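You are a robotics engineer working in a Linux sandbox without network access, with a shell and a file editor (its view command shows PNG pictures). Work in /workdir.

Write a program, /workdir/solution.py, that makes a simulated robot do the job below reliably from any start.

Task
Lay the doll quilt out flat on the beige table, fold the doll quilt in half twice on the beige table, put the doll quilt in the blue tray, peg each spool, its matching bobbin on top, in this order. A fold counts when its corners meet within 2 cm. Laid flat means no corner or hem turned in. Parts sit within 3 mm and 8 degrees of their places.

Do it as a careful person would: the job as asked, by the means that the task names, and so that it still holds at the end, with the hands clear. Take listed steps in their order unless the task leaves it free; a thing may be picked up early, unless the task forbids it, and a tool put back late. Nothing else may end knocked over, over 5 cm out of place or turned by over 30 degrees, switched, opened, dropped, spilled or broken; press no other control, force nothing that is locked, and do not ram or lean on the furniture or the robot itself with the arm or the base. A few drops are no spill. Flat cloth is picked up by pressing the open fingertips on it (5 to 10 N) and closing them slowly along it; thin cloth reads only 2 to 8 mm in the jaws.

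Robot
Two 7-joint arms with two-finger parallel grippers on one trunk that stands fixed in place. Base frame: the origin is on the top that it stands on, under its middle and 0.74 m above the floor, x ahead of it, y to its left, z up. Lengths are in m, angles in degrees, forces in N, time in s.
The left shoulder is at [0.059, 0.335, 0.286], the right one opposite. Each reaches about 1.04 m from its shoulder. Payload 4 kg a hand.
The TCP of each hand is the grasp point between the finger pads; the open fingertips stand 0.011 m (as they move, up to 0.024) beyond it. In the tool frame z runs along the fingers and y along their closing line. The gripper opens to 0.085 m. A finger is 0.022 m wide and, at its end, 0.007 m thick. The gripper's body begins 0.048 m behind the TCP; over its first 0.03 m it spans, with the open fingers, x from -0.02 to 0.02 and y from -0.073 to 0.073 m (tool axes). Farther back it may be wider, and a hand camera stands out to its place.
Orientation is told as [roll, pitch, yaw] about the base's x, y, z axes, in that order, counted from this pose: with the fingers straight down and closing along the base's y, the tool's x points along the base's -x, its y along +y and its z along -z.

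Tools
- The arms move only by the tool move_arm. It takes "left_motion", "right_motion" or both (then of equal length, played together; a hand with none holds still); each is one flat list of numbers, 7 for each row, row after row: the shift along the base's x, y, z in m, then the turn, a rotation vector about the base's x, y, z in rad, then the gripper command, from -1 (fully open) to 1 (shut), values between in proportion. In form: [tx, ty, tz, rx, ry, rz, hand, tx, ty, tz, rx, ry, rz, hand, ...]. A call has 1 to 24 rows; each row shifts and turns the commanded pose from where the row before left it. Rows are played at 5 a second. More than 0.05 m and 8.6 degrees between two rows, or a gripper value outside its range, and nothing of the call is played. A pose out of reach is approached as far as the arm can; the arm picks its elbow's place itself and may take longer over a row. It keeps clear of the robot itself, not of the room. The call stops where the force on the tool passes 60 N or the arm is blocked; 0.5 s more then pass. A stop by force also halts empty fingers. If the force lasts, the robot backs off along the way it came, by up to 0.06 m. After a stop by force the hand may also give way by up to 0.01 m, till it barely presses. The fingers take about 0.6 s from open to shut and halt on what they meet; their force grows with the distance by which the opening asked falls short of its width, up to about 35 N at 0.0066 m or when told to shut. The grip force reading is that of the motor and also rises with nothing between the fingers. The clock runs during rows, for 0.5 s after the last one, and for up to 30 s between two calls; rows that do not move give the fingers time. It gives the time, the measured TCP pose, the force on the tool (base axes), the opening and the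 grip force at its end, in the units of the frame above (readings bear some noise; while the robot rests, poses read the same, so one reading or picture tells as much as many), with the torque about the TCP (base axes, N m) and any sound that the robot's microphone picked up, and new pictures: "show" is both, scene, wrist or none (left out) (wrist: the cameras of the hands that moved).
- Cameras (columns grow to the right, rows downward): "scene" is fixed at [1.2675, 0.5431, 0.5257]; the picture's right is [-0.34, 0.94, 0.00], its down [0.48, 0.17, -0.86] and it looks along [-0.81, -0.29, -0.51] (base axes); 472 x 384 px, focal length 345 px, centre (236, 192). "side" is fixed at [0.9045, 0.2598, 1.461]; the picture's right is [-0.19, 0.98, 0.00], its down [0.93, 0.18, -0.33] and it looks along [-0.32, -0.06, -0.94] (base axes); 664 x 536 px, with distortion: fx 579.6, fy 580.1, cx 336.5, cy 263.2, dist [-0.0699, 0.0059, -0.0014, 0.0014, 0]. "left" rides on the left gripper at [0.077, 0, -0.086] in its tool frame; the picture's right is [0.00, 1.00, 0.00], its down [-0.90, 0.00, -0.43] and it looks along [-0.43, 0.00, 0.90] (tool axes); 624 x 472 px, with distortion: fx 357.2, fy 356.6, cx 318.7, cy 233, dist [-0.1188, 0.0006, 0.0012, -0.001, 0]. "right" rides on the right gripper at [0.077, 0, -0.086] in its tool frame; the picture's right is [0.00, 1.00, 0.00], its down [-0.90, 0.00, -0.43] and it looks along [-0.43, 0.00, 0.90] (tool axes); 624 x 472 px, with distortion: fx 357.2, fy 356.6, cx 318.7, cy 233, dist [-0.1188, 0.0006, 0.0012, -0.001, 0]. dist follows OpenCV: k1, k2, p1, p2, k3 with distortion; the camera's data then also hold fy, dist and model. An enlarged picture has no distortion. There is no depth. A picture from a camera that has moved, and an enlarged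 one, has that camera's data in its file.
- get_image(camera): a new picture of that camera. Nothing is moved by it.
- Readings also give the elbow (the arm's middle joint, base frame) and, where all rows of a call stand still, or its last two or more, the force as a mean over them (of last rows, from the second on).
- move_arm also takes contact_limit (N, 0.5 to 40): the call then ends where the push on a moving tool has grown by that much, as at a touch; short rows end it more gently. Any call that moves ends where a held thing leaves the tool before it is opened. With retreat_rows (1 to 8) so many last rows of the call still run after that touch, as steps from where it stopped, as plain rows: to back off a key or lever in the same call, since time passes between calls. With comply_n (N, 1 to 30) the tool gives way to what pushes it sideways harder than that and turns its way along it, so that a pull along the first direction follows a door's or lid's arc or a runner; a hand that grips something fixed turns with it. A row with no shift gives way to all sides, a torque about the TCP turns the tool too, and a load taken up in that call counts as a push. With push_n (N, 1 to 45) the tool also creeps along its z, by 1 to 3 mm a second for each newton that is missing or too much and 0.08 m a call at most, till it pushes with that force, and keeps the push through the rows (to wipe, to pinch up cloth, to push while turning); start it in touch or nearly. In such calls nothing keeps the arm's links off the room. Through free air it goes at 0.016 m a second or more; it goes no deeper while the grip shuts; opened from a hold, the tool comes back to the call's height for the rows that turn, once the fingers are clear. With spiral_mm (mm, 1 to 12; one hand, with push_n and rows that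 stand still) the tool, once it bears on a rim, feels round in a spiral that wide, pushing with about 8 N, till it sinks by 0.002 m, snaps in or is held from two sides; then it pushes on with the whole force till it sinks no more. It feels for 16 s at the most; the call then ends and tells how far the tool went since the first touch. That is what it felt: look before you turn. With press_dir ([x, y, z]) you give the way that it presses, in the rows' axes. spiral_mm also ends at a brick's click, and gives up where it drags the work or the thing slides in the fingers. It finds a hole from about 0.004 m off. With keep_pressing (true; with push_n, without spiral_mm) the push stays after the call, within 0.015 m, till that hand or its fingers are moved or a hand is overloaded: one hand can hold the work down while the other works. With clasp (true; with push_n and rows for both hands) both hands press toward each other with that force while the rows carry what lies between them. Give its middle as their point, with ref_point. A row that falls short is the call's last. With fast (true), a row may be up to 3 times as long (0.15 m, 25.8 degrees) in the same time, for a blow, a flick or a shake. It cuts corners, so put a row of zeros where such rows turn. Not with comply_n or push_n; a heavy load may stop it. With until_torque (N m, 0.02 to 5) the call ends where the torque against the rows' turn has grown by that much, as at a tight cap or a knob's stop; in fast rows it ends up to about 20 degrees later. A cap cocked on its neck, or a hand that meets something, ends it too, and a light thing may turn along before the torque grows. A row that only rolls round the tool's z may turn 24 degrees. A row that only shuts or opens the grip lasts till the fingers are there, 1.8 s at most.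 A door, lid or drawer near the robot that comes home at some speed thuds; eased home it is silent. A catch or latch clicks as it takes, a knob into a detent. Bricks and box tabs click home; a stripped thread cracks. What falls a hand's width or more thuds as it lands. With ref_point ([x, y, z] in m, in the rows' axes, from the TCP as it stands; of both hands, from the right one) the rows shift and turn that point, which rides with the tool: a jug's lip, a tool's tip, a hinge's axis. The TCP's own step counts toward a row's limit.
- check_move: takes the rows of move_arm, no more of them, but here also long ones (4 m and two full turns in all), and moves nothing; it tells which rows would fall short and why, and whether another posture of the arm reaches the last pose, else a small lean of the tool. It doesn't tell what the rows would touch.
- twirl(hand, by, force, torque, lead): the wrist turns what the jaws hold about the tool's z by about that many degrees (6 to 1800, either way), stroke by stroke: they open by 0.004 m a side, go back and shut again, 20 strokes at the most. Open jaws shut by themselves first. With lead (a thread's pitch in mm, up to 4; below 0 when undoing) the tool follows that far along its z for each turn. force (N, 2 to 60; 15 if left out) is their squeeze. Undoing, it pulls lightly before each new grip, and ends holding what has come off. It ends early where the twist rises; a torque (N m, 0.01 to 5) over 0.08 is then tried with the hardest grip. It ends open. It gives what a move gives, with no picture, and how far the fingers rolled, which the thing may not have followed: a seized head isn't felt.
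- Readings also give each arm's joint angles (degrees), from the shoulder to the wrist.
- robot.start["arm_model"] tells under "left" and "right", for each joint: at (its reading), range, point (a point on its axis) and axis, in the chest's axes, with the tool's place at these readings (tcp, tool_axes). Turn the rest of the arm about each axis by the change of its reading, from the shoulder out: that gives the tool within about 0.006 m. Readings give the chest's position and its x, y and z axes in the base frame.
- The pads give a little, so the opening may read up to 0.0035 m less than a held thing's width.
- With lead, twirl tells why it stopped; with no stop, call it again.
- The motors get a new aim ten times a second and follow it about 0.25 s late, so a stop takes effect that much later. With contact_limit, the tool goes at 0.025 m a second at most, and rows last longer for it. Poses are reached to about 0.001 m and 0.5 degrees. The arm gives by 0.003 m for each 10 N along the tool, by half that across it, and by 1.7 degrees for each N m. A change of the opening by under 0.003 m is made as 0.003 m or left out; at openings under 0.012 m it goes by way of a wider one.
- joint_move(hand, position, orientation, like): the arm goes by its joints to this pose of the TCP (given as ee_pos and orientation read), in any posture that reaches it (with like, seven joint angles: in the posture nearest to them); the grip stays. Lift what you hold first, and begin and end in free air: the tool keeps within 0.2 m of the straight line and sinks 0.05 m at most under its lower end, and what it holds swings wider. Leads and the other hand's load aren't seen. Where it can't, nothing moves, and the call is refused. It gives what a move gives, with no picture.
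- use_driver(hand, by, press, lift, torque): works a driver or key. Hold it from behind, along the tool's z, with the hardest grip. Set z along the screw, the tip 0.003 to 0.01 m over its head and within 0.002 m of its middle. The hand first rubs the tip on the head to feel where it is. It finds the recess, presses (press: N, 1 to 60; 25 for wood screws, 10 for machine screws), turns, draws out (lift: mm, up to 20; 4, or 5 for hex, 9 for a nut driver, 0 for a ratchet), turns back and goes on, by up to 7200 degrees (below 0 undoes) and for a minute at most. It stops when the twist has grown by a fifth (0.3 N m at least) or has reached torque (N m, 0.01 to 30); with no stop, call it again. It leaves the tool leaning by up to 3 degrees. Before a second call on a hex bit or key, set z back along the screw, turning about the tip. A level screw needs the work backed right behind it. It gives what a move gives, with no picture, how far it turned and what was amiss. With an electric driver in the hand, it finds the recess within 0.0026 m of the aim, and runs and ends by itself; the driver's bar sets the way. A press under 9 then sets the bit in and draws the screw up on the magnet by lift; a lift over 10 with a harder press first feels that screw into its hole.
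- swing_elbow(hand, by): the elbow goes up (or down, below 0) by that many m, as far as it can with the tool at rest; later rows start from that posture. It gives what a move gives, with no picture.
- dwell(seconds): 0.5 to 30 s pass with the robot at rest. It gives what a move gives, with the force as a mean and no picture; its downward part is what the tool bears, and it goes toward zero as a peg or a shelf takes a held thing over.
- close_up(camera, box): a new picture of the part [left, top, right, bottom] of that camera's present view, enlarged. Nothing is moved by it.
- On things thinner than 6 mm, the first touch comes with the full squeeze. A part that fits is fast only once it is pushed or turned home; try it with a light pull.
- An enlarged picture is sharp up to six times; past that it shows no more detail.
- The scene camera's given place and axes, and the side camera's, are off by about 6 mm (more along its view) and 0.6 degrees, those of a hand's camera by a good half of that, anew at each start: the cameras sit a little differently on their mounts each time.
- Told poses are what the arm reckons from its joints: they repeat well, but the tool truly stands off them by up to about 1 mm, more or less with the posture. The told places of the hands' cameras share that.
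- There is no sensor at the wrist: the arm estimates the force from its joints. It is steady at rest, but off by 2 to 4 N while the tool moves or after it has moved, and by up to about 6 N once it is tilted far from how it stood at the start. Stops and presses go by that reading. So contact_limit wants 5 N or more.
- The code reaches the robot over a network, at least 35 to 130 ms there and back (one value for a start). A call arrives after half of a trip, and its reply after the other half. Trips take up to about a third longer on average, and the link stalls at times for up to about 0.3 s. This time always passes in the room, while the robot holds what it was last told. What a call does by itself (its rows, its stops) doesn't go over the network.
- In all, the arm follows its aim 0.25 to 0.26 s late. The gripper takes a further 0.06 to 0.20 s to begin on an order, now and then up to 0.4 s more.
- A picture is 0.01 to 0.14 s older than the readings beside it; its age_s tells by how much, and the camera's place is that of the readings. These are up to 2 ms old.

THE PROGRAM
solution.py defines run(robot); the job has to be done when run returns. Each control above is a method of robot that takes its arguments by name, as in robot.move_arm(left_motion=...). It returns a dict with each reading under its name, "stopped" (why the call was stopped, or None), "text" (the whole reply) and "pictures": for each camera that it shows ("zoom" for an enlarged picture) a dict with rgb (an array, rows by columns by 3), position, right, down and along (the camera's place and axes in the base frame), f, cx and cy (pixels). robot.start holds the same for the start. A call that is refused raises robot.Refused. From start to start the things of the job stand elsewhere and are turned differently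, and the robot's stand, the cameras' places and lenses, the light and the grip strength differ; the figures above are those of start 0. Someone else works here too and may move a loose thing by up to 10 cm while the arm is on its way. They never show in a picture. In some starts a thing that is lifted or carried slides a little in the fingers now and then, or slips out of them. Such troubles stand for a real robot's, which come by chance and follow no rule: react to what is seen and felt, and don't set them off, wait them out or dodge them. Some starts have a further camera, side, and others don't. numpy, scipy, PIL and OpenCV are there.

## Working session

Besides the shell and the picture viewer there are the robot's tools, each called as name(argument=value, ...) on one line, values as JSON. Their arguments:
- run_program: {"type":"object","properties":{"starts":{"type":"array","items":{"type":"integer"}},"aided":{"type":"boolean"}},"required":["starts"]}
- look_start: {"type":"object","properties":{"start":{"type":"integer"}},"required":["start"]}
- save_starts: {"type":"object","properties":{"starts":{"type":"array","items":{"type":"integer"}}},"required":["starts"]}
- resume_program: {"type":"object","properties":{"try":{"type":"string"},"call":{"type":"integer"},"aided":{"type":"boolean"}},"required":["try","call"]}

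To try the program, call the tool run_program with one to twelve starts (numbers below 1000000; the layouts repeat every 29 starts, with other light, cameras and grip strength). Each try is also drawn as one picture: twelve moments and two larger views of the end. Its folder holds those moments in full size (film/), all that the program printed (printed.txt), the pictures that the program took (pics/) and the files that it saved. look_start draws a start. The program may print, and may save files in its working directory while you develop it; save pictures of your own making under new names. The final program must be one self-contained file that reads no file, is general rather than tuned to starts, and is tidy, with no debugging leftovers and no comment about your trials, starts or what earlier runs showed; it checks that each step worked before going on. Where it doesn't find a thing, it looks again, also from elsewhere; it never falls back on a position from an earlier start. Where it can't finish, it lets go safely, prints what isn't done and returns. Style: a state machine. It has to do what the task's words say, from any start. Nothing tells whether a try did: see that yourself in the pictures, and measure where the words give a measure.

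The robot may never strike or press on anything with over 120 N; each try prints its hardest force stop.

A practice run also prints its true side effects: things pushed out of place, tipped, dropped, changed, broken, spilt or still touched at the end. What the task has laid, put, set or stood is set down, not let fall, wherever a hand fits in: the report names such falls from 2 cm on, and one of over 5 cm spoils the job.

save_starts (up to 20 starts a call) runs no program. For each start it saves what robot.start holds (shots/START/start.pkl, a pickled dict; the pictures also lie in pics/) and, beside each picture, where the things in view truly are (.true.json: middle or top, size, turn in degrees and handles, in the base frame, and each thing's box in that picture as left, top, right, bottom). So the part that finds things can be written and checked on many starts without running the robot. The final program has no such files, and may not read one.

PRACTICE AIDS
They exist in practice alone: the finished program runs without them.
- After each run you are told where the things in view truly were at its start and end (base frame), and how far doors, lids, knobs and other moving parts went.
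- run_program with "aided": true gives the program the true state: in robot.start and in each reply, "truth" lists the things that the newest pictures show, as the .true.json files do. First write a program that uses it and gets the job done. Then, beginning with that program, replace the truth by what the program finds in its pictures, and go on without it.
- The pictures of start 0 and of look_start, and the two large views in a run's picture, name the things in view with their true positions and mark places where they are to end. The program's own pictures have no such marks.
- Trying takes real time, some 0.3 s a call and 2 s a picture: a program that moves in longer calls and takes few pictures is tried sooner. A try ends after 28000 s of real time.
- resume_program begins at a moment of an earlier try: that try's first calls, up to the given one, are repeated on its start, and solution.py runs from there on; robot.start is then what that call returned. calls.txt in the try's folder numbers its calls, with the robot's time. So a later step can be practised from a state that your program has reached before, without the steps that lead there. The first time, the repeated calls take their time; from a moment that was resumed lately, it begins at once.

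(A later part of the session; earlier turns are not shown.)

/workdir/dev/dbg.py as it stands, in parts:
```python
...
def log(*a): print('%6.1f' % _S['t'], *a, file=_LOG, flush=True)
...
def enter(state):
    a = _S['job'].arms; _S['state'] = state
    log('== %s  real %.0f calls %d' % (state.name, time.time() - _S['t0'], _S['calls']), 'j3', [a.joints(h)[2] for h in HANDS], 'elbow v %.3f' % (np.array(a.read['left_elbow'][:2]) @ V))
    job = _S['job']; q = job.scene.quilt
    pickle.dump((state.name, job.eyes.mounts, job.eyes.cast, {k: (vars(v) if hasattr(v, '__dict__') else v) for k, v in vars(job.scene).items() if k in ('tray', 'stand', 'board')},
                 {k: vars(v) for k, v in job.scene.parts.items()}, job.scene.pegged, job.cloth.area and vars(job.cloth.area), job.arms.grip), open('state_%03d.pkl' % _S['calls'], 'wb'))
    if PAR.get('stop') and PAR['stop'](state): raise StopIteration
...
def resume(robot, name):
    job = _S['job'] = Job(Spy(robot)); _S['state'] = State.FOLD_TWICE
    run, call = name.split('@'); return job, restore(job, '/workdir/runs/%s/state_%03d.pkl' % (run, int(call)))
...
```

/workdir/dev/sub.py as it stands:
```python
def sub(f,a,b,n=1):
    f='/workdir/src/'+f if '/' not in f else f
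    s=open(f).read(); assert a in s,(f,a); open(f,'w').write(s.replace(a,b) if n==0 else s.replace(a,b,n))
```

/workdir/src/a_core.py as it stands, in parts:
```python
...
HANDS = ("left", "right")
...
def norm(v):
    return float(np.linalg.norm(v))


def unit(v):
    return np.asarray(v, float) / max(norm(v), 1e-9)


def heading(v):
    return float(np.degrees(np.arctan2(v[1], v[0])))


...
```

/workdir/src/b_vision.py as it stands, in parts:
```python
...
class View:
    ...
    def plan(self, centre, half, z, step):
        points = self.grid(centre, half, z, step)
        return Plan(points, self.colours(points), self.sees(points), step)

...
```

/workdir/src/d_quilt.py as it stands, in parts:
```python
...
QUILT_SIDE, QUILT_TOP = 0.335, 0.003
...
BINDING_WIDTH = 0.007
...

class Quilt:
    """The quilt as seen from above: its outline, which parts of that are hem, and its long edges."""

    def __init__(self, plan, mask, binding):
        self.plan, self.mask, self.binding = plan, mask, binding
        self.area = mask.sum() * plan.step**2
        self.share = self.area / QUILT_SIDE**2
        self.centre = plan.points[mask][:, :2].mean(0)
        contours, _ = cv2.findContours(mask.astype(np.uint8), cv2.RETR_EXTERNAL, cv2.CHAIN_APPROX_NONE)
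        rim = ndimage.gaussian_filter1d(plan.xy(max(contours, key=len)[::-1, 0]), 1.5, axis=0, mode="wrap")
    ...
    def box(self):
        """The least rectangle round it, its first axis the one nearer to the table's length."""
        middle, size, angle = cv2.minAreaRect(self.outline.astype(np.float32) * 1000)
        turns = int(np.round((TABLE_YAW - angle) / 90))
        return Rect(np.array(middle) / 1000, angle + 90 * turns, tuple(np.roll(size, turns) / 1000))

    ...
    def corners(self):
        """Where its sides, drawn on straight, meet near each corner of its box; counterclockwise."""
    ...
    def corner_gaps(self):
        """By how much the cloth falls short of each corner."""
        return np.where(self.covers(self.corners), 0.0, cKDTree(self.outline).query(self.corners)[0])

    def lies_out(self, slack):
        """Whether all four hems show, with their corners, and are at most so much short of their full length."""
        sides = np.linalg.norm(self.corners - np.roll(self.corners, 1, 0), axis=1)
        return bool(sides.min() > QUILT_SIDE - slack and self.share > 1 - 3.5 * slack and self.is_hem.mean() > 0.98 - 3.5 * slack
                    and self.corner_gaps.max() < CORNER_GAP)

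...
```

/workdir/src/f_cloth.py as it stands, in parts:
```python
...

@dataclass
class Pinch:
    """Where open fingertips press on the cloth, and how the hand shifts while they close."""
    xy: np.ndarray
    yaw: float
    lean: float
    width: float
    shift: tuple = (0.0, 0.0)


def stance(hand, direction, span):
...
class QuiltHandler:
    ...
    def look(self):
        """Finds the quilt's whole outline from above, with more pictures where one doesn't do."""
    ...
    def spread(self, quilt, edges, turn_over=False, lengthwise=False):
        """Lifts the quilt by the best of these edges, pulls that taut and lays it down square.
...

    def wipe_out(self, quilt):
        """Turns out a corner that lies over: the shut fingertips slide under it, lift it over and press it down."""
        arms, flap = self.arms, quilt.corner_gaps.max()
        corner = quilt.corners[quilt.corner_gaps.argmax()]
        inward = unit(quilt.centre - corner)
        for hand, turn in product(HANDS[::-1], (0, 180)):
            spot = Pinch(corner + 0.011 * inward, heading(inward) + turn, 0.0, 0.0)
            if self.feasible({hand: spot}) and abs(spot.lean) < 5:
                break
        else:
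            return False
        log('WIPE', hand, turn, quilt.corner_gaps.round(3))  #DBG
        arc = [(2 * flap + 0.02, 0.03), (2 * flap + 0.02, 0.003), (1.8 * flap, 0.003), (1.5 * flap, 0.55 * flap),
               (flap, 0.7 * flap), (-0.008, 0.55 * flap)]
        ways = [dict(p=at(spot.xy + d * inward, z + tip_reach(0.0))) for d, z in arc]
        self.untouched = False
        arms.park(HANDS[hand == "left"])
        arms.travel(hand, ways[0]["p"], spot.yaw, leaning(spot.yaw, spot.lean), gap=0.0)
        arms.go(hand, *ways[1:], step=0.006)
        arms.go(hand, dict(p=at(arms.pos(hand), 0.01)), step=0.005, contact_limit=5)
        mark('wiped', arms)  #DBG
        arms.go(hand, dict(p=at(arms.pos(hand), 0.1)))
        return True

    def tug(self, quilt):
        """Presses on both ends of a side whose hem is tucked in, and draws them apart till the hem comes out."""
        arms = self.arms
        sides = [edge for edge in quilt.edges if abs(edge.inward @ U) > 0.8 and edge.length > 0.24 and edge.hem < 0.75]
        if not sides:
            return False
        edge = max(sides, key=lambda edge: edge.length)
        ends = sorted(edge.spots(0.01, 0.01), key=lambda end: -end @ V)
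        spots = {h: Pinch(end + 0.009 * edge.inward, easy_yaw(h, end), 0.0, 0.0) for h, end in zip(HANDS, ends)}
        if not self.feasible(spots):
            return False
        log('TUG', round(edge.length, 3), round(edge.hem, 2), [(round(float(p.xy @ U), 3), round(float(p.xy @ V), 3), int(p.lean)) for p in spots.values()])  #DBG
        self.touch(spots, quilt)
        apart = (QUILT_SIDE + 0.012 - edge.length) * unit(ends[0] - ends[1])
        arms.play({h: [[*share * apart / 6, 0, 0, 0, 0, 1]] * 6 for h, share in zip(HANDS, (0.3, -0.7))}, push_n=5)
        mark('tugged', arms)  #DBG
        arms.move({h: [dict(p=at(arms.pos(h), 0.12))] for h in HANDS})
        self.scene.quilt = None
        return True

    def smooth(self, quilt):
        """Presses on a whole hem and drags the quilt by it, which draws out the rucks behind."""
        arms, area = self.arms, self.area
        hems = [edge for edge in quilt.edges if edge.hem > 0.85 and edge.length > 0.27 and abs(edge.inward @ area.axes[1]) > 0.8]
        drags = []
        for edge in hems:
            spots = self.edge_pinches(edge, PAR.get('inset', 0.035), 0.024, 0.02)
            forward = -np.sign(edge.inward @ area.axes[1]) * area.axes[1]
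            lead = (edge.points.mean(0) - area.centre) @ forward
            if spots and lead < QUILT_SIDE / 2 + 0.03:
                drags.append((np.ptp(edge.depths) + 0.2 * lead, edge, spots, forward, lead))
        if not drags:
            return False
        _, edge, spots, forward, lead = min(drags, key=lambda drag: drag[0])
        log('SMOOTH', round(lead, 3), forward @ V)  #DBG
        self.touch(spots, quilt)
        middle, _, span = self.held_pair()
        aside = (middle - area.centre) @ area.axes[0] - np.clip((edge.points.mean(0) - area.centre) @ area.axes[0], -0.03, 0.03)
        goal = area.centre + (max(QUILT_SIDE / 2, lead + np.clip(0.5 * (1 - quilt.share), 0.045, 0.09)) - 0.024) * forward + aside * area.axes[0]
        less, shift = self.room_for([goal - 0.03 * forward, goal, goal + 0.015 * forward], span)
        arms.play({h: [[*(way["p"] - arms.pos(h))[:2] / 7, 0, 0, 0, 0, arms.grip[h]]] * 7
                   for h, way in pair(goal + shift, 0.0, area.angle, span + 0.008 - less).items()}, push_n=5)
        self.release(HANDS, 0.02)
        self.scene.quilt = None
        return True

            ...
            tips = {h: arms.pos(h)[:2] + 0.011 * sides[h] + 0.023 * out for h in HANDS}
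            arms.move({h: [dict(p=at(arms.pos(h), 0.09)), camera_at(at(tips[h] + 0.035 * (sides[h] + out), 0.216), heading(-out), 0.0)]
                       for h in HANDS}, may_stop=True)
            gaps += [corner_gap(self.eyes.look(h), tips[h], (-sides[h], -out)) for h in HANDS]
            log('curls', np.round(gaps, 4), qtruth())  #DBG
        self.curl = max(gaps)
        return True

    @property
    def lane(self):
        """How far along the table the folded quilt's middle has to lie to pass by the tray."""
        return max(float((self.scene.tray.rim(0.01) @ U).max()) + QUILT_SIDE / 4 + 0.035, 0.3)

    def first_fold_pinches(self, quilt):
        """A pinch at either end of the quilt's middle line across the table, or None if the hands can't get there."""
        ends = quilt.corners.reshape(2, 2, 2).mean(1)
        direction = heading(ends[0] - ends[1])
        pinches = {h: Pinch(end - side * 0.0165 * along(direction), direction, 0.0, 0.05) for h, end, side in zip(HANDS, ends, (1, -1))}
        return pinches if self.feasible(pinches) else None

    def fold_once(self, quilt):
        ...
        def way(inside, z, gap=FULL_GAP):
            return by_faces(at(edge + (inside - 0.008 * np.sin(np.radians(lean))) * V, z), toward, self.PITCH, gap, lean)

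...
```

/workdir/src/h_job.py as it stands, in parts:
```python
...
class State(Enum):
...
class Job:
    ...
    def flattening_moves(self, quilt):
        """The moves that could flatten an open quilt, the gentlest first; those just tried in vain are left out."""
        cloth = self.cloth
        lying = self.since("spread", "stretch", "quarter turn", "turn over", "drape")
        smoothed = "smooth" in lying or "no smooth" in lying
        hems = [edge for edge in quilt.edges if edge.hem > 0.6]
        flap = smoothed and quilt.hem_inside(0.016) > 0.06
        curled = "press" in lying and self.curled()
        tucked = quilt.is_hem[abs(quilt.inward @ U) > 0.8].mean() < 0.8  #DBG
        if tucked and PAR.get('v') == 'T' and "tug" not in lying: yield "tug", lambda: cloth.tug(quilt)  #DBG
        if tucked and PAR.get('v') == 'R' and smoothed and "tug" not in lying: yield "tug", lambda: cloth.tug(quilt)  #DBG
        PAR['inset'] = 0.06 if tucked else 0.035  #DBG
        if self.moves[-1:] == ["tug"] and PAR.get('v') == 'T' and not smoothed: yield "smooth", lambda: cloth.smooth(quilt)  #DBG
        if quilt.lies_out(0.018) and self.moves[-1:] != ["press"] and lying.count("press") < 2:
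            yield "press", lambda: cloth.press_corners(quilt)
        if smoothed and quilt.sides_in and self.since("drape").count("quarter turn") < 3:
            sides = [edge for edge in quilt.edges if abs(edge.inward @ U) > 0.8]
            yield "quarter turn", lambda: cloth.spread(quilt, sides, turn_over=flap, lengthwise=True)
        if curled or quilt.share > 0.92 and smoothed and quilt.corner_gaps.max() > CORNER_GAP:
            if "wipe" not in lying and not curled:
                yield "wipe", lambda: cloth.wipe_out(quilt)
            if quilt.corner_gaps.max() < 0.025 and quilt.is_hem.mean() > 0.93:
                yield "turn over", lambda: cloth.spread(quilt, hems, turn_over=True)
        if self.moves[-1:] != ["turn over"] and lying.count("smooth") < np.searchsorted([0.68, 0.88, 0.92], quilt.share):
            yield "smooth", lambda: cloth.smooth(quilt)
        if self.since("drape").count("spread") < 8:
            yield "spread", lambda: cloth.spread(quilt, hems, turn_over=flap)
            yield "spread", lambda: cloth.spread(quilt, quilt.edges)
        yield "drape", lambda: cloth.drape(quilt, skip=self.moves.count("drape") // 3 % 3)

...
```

View /tmp/m.png

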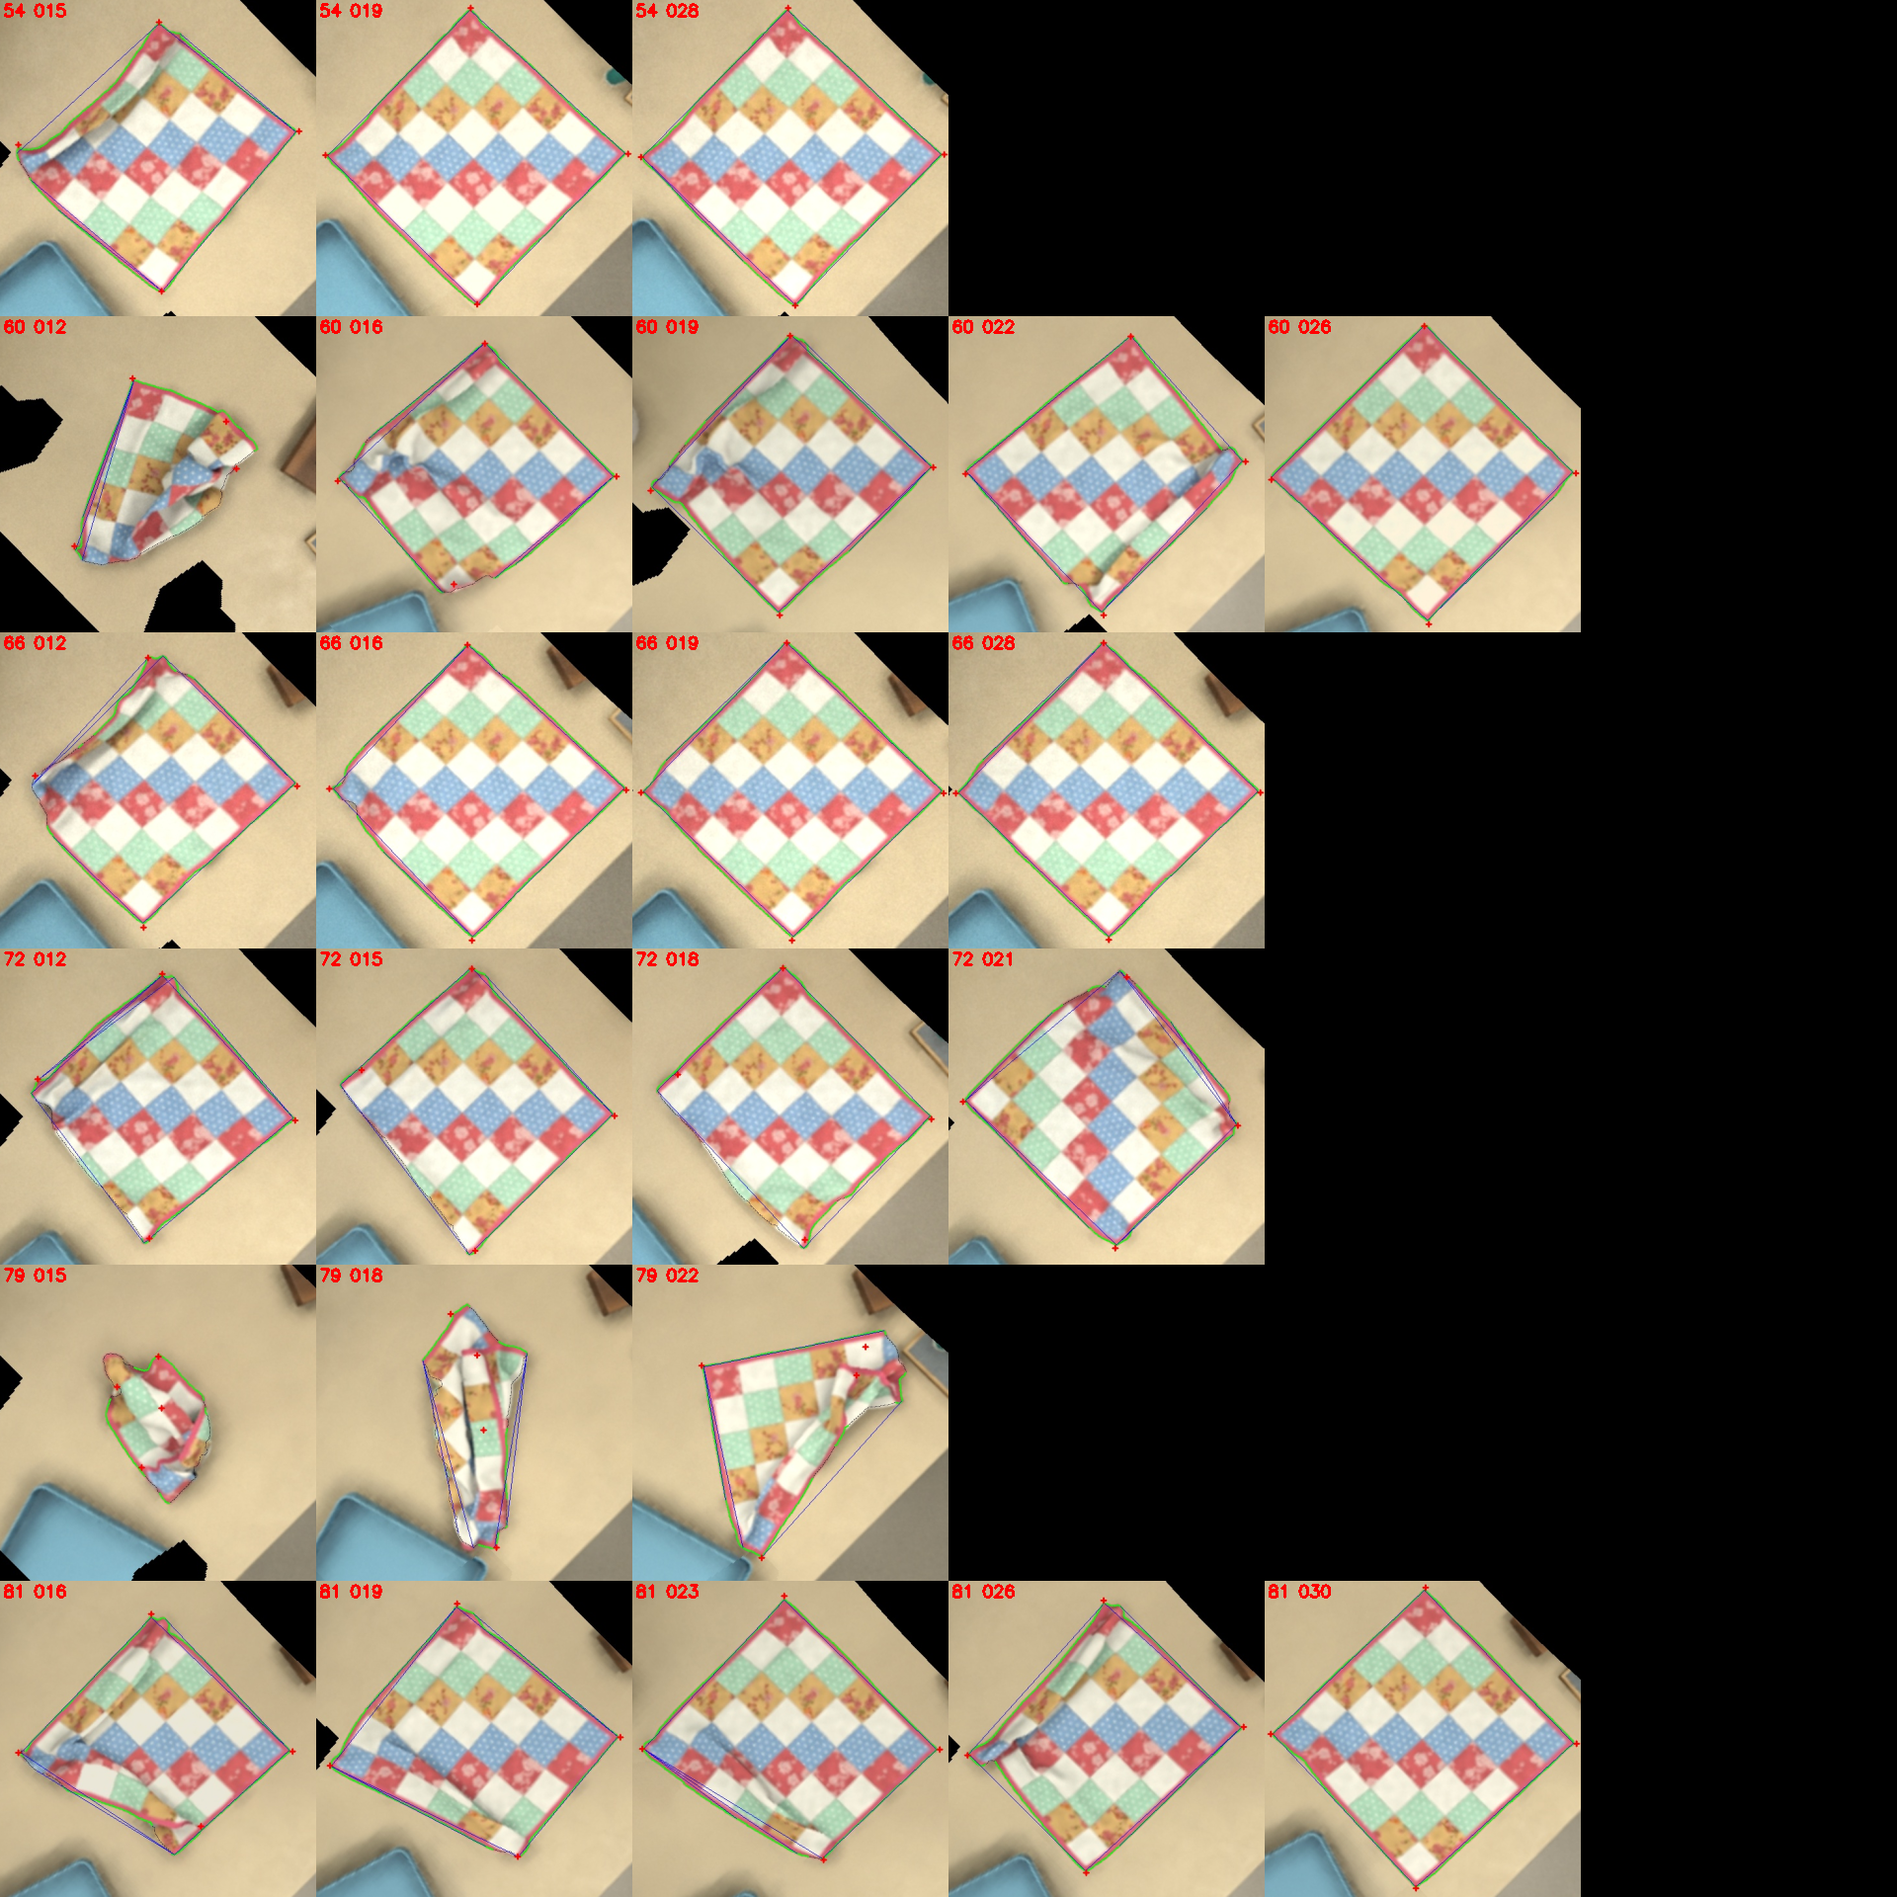

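```bash
cd /workdir && python3 - <<'E'
exec(open('dev/sub.py').read())
s=open('src/f_cloth.py').read(); a=s.index('    def tug('); b=s.index('    def smooth(')
s=s[:a]+s[b:]; open('src/f_cloth.py','w').write(s)
s=open('src/h_job.py').read(); a=s.index('        tucked = quilt.is_hem'); b=s.index('        if quilt.lies_out(0.018) and self.moves')
s=s[:a]+s[b:]; open('src/h_job.py','w').write(s)
sub('src/f_cloth.py',"PAR.get('inset', 0.035)","0.06 if quilt.sides_tucked else 0.035")
sub('src/d_quilt.py','''    @property
    def sides_in(self):
        """Whether one of the hems that run across the table is turned in or pleated."""
        return self.box.size[0] < QUILT_SIDE - 0.013 or self.is_hem[abs(self.inward @ U) > 0.8].mean() < 0.88
''','''    def tucked(self, outward):
        """Whether the hem is missing from much of the side that faces this way."""
        return self.is_hem[self.inward @ outward < -0.8].mean() < 0.76

    @property
    def sides_tucked(self):
        return self.tucked(U) or self.tucked(-U)

    @property
    def sides_in(self):
        """Whether one of the hems that run across the table is turned in or pleated."""
        return self.box.size[0] < QUILT_SIDE - 0.013 or self.sides_tucked

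    @property
    def flap(self):
        """The longest narrow strip that lies turned over on top, or None."""
        labels, _ = ndimage.label(self.hem_depth > 0.013, np.ones((3, 3)))
        sizes = np.bincount(labels.ravel(), minlength=2)[1:]
        if sizes.max() * self.plan.step**2 < 0.04 * BINDING_WIDTH:
            return None
        strip = self.plan.points[labels == 1 + sizes.argmax()][:, :2]
        hem = strip[np.linalg.norm(strip - strip.mean(0), axis=1).argmin()]
        depth, index = cKDTree(self.outline).query(hem)
        width, inward = depth + BINDING_WIDTH / 2, unit(hem - self.outline[index])
        return Flap(self.outline[index] - width * inward, inward, width) if width < 0.045 and not self.is_hem[index] else None

    @property
    def dog_ear(self):
        """The corner that falls shortest, taken for a flap."""
        corner = self.corners[self.corner_gaps.argmax()]
        return Flap(corner, unit(self.centre - corner), self.corner_gaps.max())
''')
sub('src/d_quilt.py','''class Quilt:
''','''@dataclass
class Flap:
    """Cloth that is turned in: where its tip belongs, and the direction and distance from there to its crease."""
    place: np.ndarray
    inward: np.ndarray
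    width: float


class Quilt:
''')
sub('src/f_cloth.py','''    def wipe_out(self, quilt):
        """Turns out a corner that lies over: the shut fingertips slide under it, lift it over and press it down."""
        arms, flap = self.arms, quilt.corner_gaps.max()
        corner = quilt.corners[quilt.corner_gaps.argmax()]
        inward = unit(quilt.centre - corner)
        for hand, turn in product(HANDS[::-1], (0, 180)):
            spot = Pinch(corner + 0.011 * inward, heading(inward) + turn, 0.0, 0.0)
''','''    def wipe_out(self, flap):
        """Turns out a flap that lies on top: the shut fingertips slide under it, lift it over and press it down."""
        arms, inward, width = self.arms, flap.inward, flap.width
        for hand, turn in product(HANDS[::-1], (0, 180)):
            spot = Pinch(flap.place + 0.011 * inward, heading(inward) + turn, 0.0, 0.0)
''')
sub('src/f_cloth.py','''        log('WIPE', hand, turn, quilt.corner_gaps.round(3))  #DBG
        arc = [(2 * flap + 0.02, 0.03), (2 * flap + 0.02, 0.003), (1.8 * flap, 0.003), (1.5 * flap, 0.55 * flap),
               (flap, 0.7 * flap), (-0.008, 0.55 * flap)]
''','''        log('WIPE', hand, turn, flap.place @ np.c_[U, V], width)  #DBG
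        arc = [(2 * width + 0.02, 0.03), (2 * width + 0.02, 0.003), (1.8 * width, 0.003), (1.5 * width, 0.55 * width),
               (width, 0.7 * width), (-0.008, 0.55 * width)]
''')
sub('src/h_job.py','cloth.wipe_out(quilt)','cloth.wipe_out(quilt.dog_ear)')
E
grep -n "==\|quilt area" runs/083_start79/log.txt | sed -n 6,22p | cut -c1-150
cat > dev/c4.py <<'E'

def run(robot):
    job, st = resume(robot, '083_start79@CALL'); cloth = job.cloth; arms = job.arms
    try:
        _S['state'] = State.FLATTEN; job.moves = ['turn over']
        q = cloth.look()
        log(cloth.spread(q, [e for e in q.edges if e.inward @ V > 0.8 and e.hem > 0.6], turn_over=True, lengthwise=True))
        for k in range(3):
            q = cloth.look(); enter(State.FLATTEN); log(q.flap)
            if not q.flap: break
            cloth.wipe_out(q.flap)
    except Exception: log(traceback.format_exc())
E
```

```text
57:  72.0 == FLATTEN  real 128 calls 46 j3 [-0.2, -36.4] elbow v 0.001
59:  74.6 quilt area 0.269 flat False box [0.1803 0.2362] 22.4 hem 0.45 Q [(793, -83, 1), (704, -95, 1), (750, 86, 1), (898, 10, 1)] open 0.28 top 0.0
65:  85.2 == FLATTEN  real 182 calls 54 j3 [20.1, -36.4] elbow v 0.057
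67:  87.9 quilt area 0.371 flat False box [0.2696 0.2232] 69.9 hem 0.53 Q [(679, -93, 8), (612, -118, 1), (401, -28, 1), (600, 78, 1)] open 0.39 top 0
81: 116.9 == FLATTEN  real 340 calls 71 j3 [30.8, 14.4] elbow v 0.083
86: 124.9 quilt area 0.846 flat False box [0.3014 0.3359] 46.2 hem 0.73 Q [(573, -306, 1), (301, -306, 8), (281, 21, 1), (560, 16, 1)] open 0.86 top 0
95: 138.7 == FLATTEN  real 386 calls 84 j3 [26.1, 20.0] elbow v -0.119
98: 144.4 quilt area 0.875 flat False box [0.3005 0.3398] 46.3 hem 0.74 Q [(582, -387, 1), (315, -380, 6), (291, -50, 1), (576, -54, 11)] open 0.89 to
112: 176.2 == FLATTEN  real 509 calls 102 j3 [19.9, 28.3] elbow v -0.102
116: 184.7 quilt area 0.908 flat False box [0.3375 0.3174] 45.2 hem 0.75 Q [(282, -329, 1), (278, -32, 1), (611, -34, 1), (597, -332, 1)] open 0.91 to
125: 198.4 == FLATTEN  real 555 calls 114 j3 [10.5, 10.1] elbow v -0.096
128: 202.9 quilt area 0.928 flat False box [0.3372 0.3187] 45.0 hem 0.75 Q [(273, -375, 1), (275, -76, 1), (605, -77, 1), (604, -375, 1)] open 0.94 to
137: 217.2 == FLATTEN  real 600 calls 125 j3 [10.3, 9.3] elbow v -0.126
140: 226.2 quilt area 0.931 flat False box [0.3385 0.3172] 44.8 hem 0.75 Q [(257, -418, 1), (264, -120, 1), (593, -122, 1), (590, -421, 1)] open 0.94 
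154: 256.0 == FLATTEN  real 736 calls 145 j3 [10.5, 18.5] elbow v -0.083
156: 261.4 quilt area 0.777 flat False box [0.3442 0.2708] 45.6 hem 0.67 Q [(271, -340, 1), (270, -98, 2), (603, -91, 1), (600, -347, 1)] open 0.80 to
170: 291.4 == FLATTEN  real 835 calls 163 j3 [11.2, 9.1] elbow v -0.085
```

```bash
cd /workdir && ls dev src runs | head -150 && wc -l src/*.py && cat dev/c4.py && cat dev/build.sh
```

```text
dev:
build.sh
c1.py
c2.py
c3.py
c4.py
dbg.py
dr.py
e1.py
e10.py
e11.py
e12.py
e13.py
e2.py
e3.py
e4.py
e5.py
e6.py
e7.py
e8.py
e9.py
eg.py
fl.sh
fm.py
ir.py
kin.py
ld.py
lg.sh
lib0.py
lib1.py
lq.py
map.py
mont.py
qm.py
r_ab.py
r_all.py
r_f.py
r_f2.py
r_p2.py
r_p3.py
r_peg.py
r_q.py
show.sh
smoke.py
sub.py
summ.py
summ2.py
t_blue.py
t_cal.py
t_cal2.py
t_cal3.py
t_cg.py
t_cl.py
t_cn.py
t_fl.py
t_hold.py
t_m.py
t_mv.py
t_parts.py
t_q.py
t_q2.py
t_s.py
t_touch.py
w1.py
x1.py
x2.py
x3.py
x4.py
x5.py
x6.py
x7.py
y1.py
y2.py
z1.py
z2.py
z3.py

runs:
003_start0
004_start1
004_start14
004_start18
004_start4
005_start1
005_start14
005_start18
005_start2
005_start23
005_start25
005_start3
005_start4
005_start5
005_start6
005_start8
005_start9
006_start1
006_start25
006_start3
006_start4
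006_start5
006_start8
007_start5
008_start5
009_start5
010_start5
011_start5
012_start5
013_start5
014_start5
015_start5
016_start5
017_start5
018_start5
019_start5
020_start0
020_start10
020_start13
020_start18
020_start2
020_start21
020_start23
020_start24
020_start27
020_start7
021_start0
021_start10
021_start13
021_start2
021_start20
021_start21
022_start0
022_start13
022_start18
022_start23
023_start0
023_start13
023_start18
023_start23
024_start18
025_start23
026_start23
027_start0
027_start13
027_start16
027_start18
027_start26
027_start3
027_start5
027_start9
028_start1
   309 src/a_core.py
   228 src/b_vision.py
   172 src/c_things.py
   241 src/d_quilt.py
    72 src/e_scene.py
   555 src/f_cloth.py
   286 src/g_parts.py
   265 src/h_job.py
  2128 total

def run(robot):
    job, st = resume(robot, '083_start79@CALL'); cloth = job.cloth; arms = job.arms
    try:
        _S['state'] = State.FLATTEN; job.moves = ['turn over']
        q = cloth.look()
        log(cloth.spread(q, [e for e in q.edges if e.inward @ V > 0.8 and e.hem > 0.6], turn_over=True, lengthwise=True))
        for k in range(3):
            q = cloth.look(); enter(State.FLATTEN); log(q.flap)
            if not q.flap: break
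            cloth.wipe_out(q.flap)
    except Exception: log(traceback.format_exc())
#!/bin/bash
# build.sh [harness]  -> solution.py ; "final" strips the debug lines
cd /workdir
if [ "$1" = final ]; then cat src/*.py | grep -v '#DBG' > solution.py
else cat src/*.py dev/dbg.py dev/$1.py > solution.py; fi
python3 -m py_compile solution.py && python3 -m pyflakes solution.py 2>/dev/null | head
```

```bash
cd /workdir && cat src/h_job.py
```

```text
# ---------------------------------------------------------------------------- the job

class State(Enum):
    SURVEY = "find everything on the table"
    CLEAR = "clear the work area"
    FLATTEN = "lay the quilt out flat"
    FOLD_ONCE = "fold the quilt in half"
    FOLD_TWICE = "fold the quilt in half again"
    STOW = "put the quilt in the tray"
    CHECK_TRAY = "see that the quilt lies folded in the tray"
    PEG = "peg the spools and bobbins"
    CHECK_PEGS = "see that the spools and bobbins sit on their pegs"
    DONE = "nothing"


TRIES = {State.SURVEY: 12, State.CLEAR: 30, State.FLATTEN: 45, State.FOLD_ONCE: 14, State.FOLD_TWICE: 14,
         State.STOW: 14, State.CHECK_TRAY: 10, State.PEG: 30, State.CHECK_PEGS: 40}
PART_KEYS = [(colour, kind) for colour in ("orange", "teal") for kind in ("spool", "bobbin")]
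SURVEY_SPOTS = [u * U + v * V for u, v in ((0.67, -0.27), (0.48, -0.22), (0.16, -0.2), (0.66, 0.08), (0.76, -0.36), (0.34, -0.1))]


class Job:
    """The state machine. Each state looks first, does one step and names the next state."""

    def __init__(self, robot):
        self.robot = robot
        self.arms = Arms(robot)
        self.eyes = Eyes(self.arms)
        self.scene = Scene()
        self.cloth = QuiltHandler(self.arms, self.eyes, self.scene)
        self.parts = PartHandler(self.arms, self.eyes, self.scene)
        self.moves = []

    def run(self, state=State.SURVEY):
        tries = dict(TRIES)
        while state is not State.DONE and tries[state] > 0:
            tries[state] -= 1
            enter(state)  #DBG
            try:
                state = getattr(self, state.name.lower())()
            except (Mishap, self.robot.Refused) as mishap:
                print("%s: %s" % (state.value, mishap))
                log('MISHAP', mishap)  #DBG
                self.recover()
                self.withdraw()
        self.withdraw()
        if state is not State.DONE:
            states = list(State)
            print("Not done: " + "; ".join(s.value for s in states[states.index(state):-1]))

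    def recover(self):
        """Puts down whatever the hands hold, so that the step can begin afresh."""
        for _ in range(3):
            with suppress(Mishap, self.robot.Refused):
                if self.parts.hold:
                    self.parts.check_grip()
                    self.parts.set_down(self.parts.free_spot(self.arms.pos(PartHandler.HAND)))
                self.cloth.put_down()
                break
        self.parts.hold = None

    def withdraw(self):
        """Parks both hands, in turns, since either may be in the other's way."""
        for hand in ("right", "left", "right"):
            with suppress(Mishap, self.robot.Refused):
                self.arms.park(hand)

    def missing_parts(self):
        return [key for key in PART_KEYS if key not in self.scene.parts and key not in self.scene.pegged]

    def search(self, spots, enough):
        """Looks down on spot after spot till there is enough, and from the side at spools whose thread doesn't show."""
        self.arms.park("right")
        for spot in spots:
            if enough():
                return
            view = self.eyes.look_down("left", spot, 0.44, TABLE_YAW + 180 if spot @ U > 0.4 else None)
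            for part in self.note(view, spot):
                known = any(norm(part.top[:2] - other.top[:2]) < 0.02 for other in self.scene.parts.values())
                if not known and any(kind == part.kind for _, kind in self.missing_parts()):
                    aside = part.top[:2] + 0.12 * unit(SHOULDER["left"][:2] - part.top[:2])
                    self.note(self.eyes.look_down("left", aside, 0.28), aside)

    def note(self, view, spot):
        """Notes the things that a view shows round a spot; gives the parts whose colour it doesn't show."""
        scene = self.scene
        scene.note_furniture(view)
        quilt = find_quilt([view], spot, scene)
        if quilt is not None and (scene.quilt is None or not len(quilt.hidden)):
            scene.quilt = quilt
        parts = find_parts(view, spot, 0.3)
        for part in parts:
            key = part.colour, part.kind
            doubtful = not part.upright and (key in scene.parts or quilt is not None and quilt.covers(part.top))
            if part.colour and key not in scene.pegged and not doubtful and not (key in scene.parts and scene.parts[key].upright):
                scene.parts[key] = part
                log('part', part, true_top(key))  #DBG
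        return [part for part in parts if not part.colour]

    def survey(self):
        scene = self.scene
        self.search(SURVEY_SPOTS, lambda: scene.tray and scene.stand and scene.quilt and not self.missing_parts())
        return State.CLEAR if scene.tray and scene.stand else State.SURVEY

    def swept(self):
        """Points on all of the table that the quilt lies on or will be drawn over."""
        area, quilt = self.cloth.area, self.scene.quilt
        points = [Rect(area.centre, area.angle, (QUILT_SIDE, 2 * QUILT_SIDE)).grid(0.01)]
        if quilt is not None:
            points += [quilt.outline[::3] + d * U for d in np.linspace(0, (area.centre - quilt.centre) @ U, 30)]
        return cKDTree(np.vstack(points))

    def clear(self):
        self.cloth.area = self.scene.work_area()
        log('area', self.cloth.area.centre @ U, self.cloth.area.centre @ V, self.cloth.area.angle)  #DBG
        self.search(SURVEY_SPOTS, lambda: not self.missing_parts())
        swept = self.swept()
        keys = [key for key, part in self.scene.parts.items() if swept.query(part.top[:2])[0] < 0.028 + HEIGHT[part.kind] / 2]
        if not keys:
            return State.FLATTEN
        spot = self.parts.free_spot(self.scene.parts[keys[0]].top, swept)
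        self.parts.pick(keys[0], spot)
        self.parts.set_down(spot)
        return State.CLEAR

    def flatten(self):
        quilt = self.cloth.look()
        if self.moves[-1:] == ["press"] and not self.curled() and quilt.flat and self.cloth.first_fold_pinches(quilt):
            return State.FOLD_ONCE
        self.cloth.area = self.scene.work_area()
        moves = self.opening_moves(quilt) if quilt.share < 0.6 else self.flattening_moves(quilt)
        for name, move in moves:
            self.moves.append(name)
            if move():
                break
            self.moves[-1] = "no " + name
        return State.FLATTEN

    def since(self, *names):
        """The flattening moves tried since the last one of these names."""
        return list(takewhile(lambda name: name not in names, reversed(self.moves)))

    def curled(self):
        """Whether a corner stood up when they were last pressed. Each turning over makes this a little less strict."""
        return self.cloth.curl > CURL + 0.002 * self.moves.count("turn over")

    def opening_moves(self, quilt):
        """The moves that could open a quilt that lies in several layers, the likeliest first."""
        cloth, lifts = self.cloth, self.since("drape", "tow")
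        hems = [edge for edge in quilt.edges if edge.hem > 0.6]
        if (quilt.centre - cloth.area.centre) @ U > 0.2 and self.moves.count("tow") < 3:
            yield "tow", lambda: cloth.tow(quilt)
        if "tow" in self.moves[-2:]:
            yield "spread", lambda: cloth.spread(quilt, hems)
        if quilt.share > 0.27 or "drape" in self.moves[-1:]:
            narrow = quilt.share < 0.47
            if lifts.count("spread") < 4:
                yield "spread", lambda: cloth.spread(quilt, list(filter(quilt.sticks_out, hems)), lengthwise=narrow)
            if lifts.count("spread") < (2 if narrow else 4):
                yield "spread", lambda: cloth.spread(quilt, hems, lengthwise=narrow)
            if lifts.count("spread") + lifts.count("stretch") < 3 - (quilt.share < 0.4):
                yield "stretch", lambda: cloth.spread(quilt, quilt.edges)
        yield "drape", lambda: cloth.drape(quilt, skip=self.moves.count("drape") // 3 % 3)

    def flattening_moves(self, quilt):
        """The moves that could flatten an open quilt, the gentlest first; those just tried in vain are left out."""
        cloth = self.cloth
        lying = self.since("spread", "stretch", "quarter turn", "turn over", "drape")
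        smoothed = "smooth" in lying or "no smooth" in lying
        hems = [edge for edge in quilt.edges if edge.hem > 0.6]
        flap = smoothed and quilt.hem_inside(0.016) > 0.06
        curled = "press" in lying and self.curled()
        if quilt.lies_out(0.018) and self.moves[-1:] != ["press"] and lying.count("press") < 2:
            yield "press", lambda: cloth.press_corners(quilt)
        if smoothed and quilt.sides_in and self.since("drape").count("quarter turn") < 3:
            sides = [edge for edge in quilt.edges if abs(edge.inward @ U) > 0.8]
            yield "quarter turn", lambda: cloth.spread(quilt, sides, turn_over=flap, lengthwise=True)
        if curled or quilt.share > 0.92 and smoothed and quilt.corner_gaps.max() > CORNER_GAP:
            if "wipe" not in lying and not curled:
                yield "wipe", lambda: cloth.wipe_out(quilt.dog_ear)
            if quilt.corner_gaps.max() < 0.025 and quilt.is_hem.mean() > 0.93:
                yield "turn over", lambda: cloth.spread(quilt, hems, turn_over=True)
        if self.moves[-1:] != ["turn over"] and lying.count("smooth") < np.searchsorted([0.68, 0.88, 0.92], quilt.share):
            yield "smooth", lambda: cloth.smooth(quilt)
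        if self.since("drape").count("spread") < 8:
            yield "spread", lambda: cloth.spread(quilt, hems, turn_over=flap)
            yield "spread", lambda: cloth.spread(quilt, quilt.edges)
        yield "drape", lambda: cloth.drape(quilt, skip=self.moves.count("drape") // 3 % 3)

    def seen_quilt(self):
        """The quilt as it lies now, looked at again unless it was left alone since the last look."""
        return self.scene.quilt if self.cloth.untouched else self.cloth.look()

    def fold_once(self):
        self.moves = []
        quilt = self.seen_quilt()
        if not (quilt.flat and self.cloth.first_fold_pinches(quilt)):
            return State.FLATTEN
        self.cloth.fold_once(quilt)
        return State.FOLD_TWICE

    def fold_twice(self):
        quilt = self.cloth.look()
        if not quilt.folded(1):
            return State.FLATTEN
        if not self.cloth.lined_up(quilt):
            self.cloth.line_up(quilt)
            return State.FOLD_TWICE
        self.cloth.fold_twice(quilt)
        return State.STOW

    def stow(self):
        self.scene.note_furniture(self.eyes.look_down("right", self.scene.tray.centre + 0.07 * U, 0.42, TABLE_YAW + 180))
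        quilt = self.cloth.look()
        if not quilt.folded(2):
            return State.FLATTEN
        if not self.cloth.lined_up(quilt):
            self.cloth.line_up(quilt)
            return State.STOW
        self.cloth.stow(quilt)
        return State.CHECK_TRAY

    def check_tray(self):
        self.arms.park("right")
        view = self.eyes.look_down("left", self.scene.tray.centre + 0.04 * V, 0.4)
        self.scene.note_furniture(view)
        quilt = self.scene.quilt = find_quilt([view], self.scene.tray.centre, self.scene)
        show(quilt)  #DBG
        inside = quilt is not None and self.scene.tray.distance(quilt.outline).max() < -0.008
        log('inside', quilt and self.scene.tray.distance(quilt.outline).max().round(3), quilt and quilt.folded(2, slack=0.005))  #DBG
        if PAR.get('noredo'): return State.PEG  #DBG
        return State.PEG if inside and quilt.folded(2, slack=0.005) else State.FLATTEN

    def peg(self):
        scene, parts = self.scene, self.parts
        key = next(key for key in PART_KEYS if key not in scene.pegged)
        self.search(SURVEY_SPOTS, lambda: key in scene.parts)
        if key not in scene.parts:
            raise Mishap("the %s %s doesn't show" % key)
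        if not scene.parts[key].upright:
            parts.stand_up(key, parts.free_spot(self.cloth.area.centre))
            return State.PEG
        index = PART_KEYS.index(key) // 2
        parts.pick(key, peg_places(scene.stand)[index])
        if parts.hold.part.upright and parts.peg(index):
            scene.pegged[key] = index
        else:
            parts.set_down(parts.free_spot(self.cloth.area.centre + 0.1 * U))
        return State.CHECK_PEGS

    def check_pegs(self):
        """Looks at the pile that was last added to, and at both once they are complete."""
        pegged = self.scene.pegged
        keys = [key for key in pegged if key[1] == "bobbin"] if len(pegged) == len(PART_KEYS) else list(pegged)[-1:]
        for key in keys:
            if not self.parts.seated(key, pegged[key]):
                print("the %s %s doesn't sit on its peg" % key)
                del pegged[key]
        return State.DONE if len(pegged) == len(PART_KEYS) else State.PEG


def run(robot):
    Job(robot).run()
```

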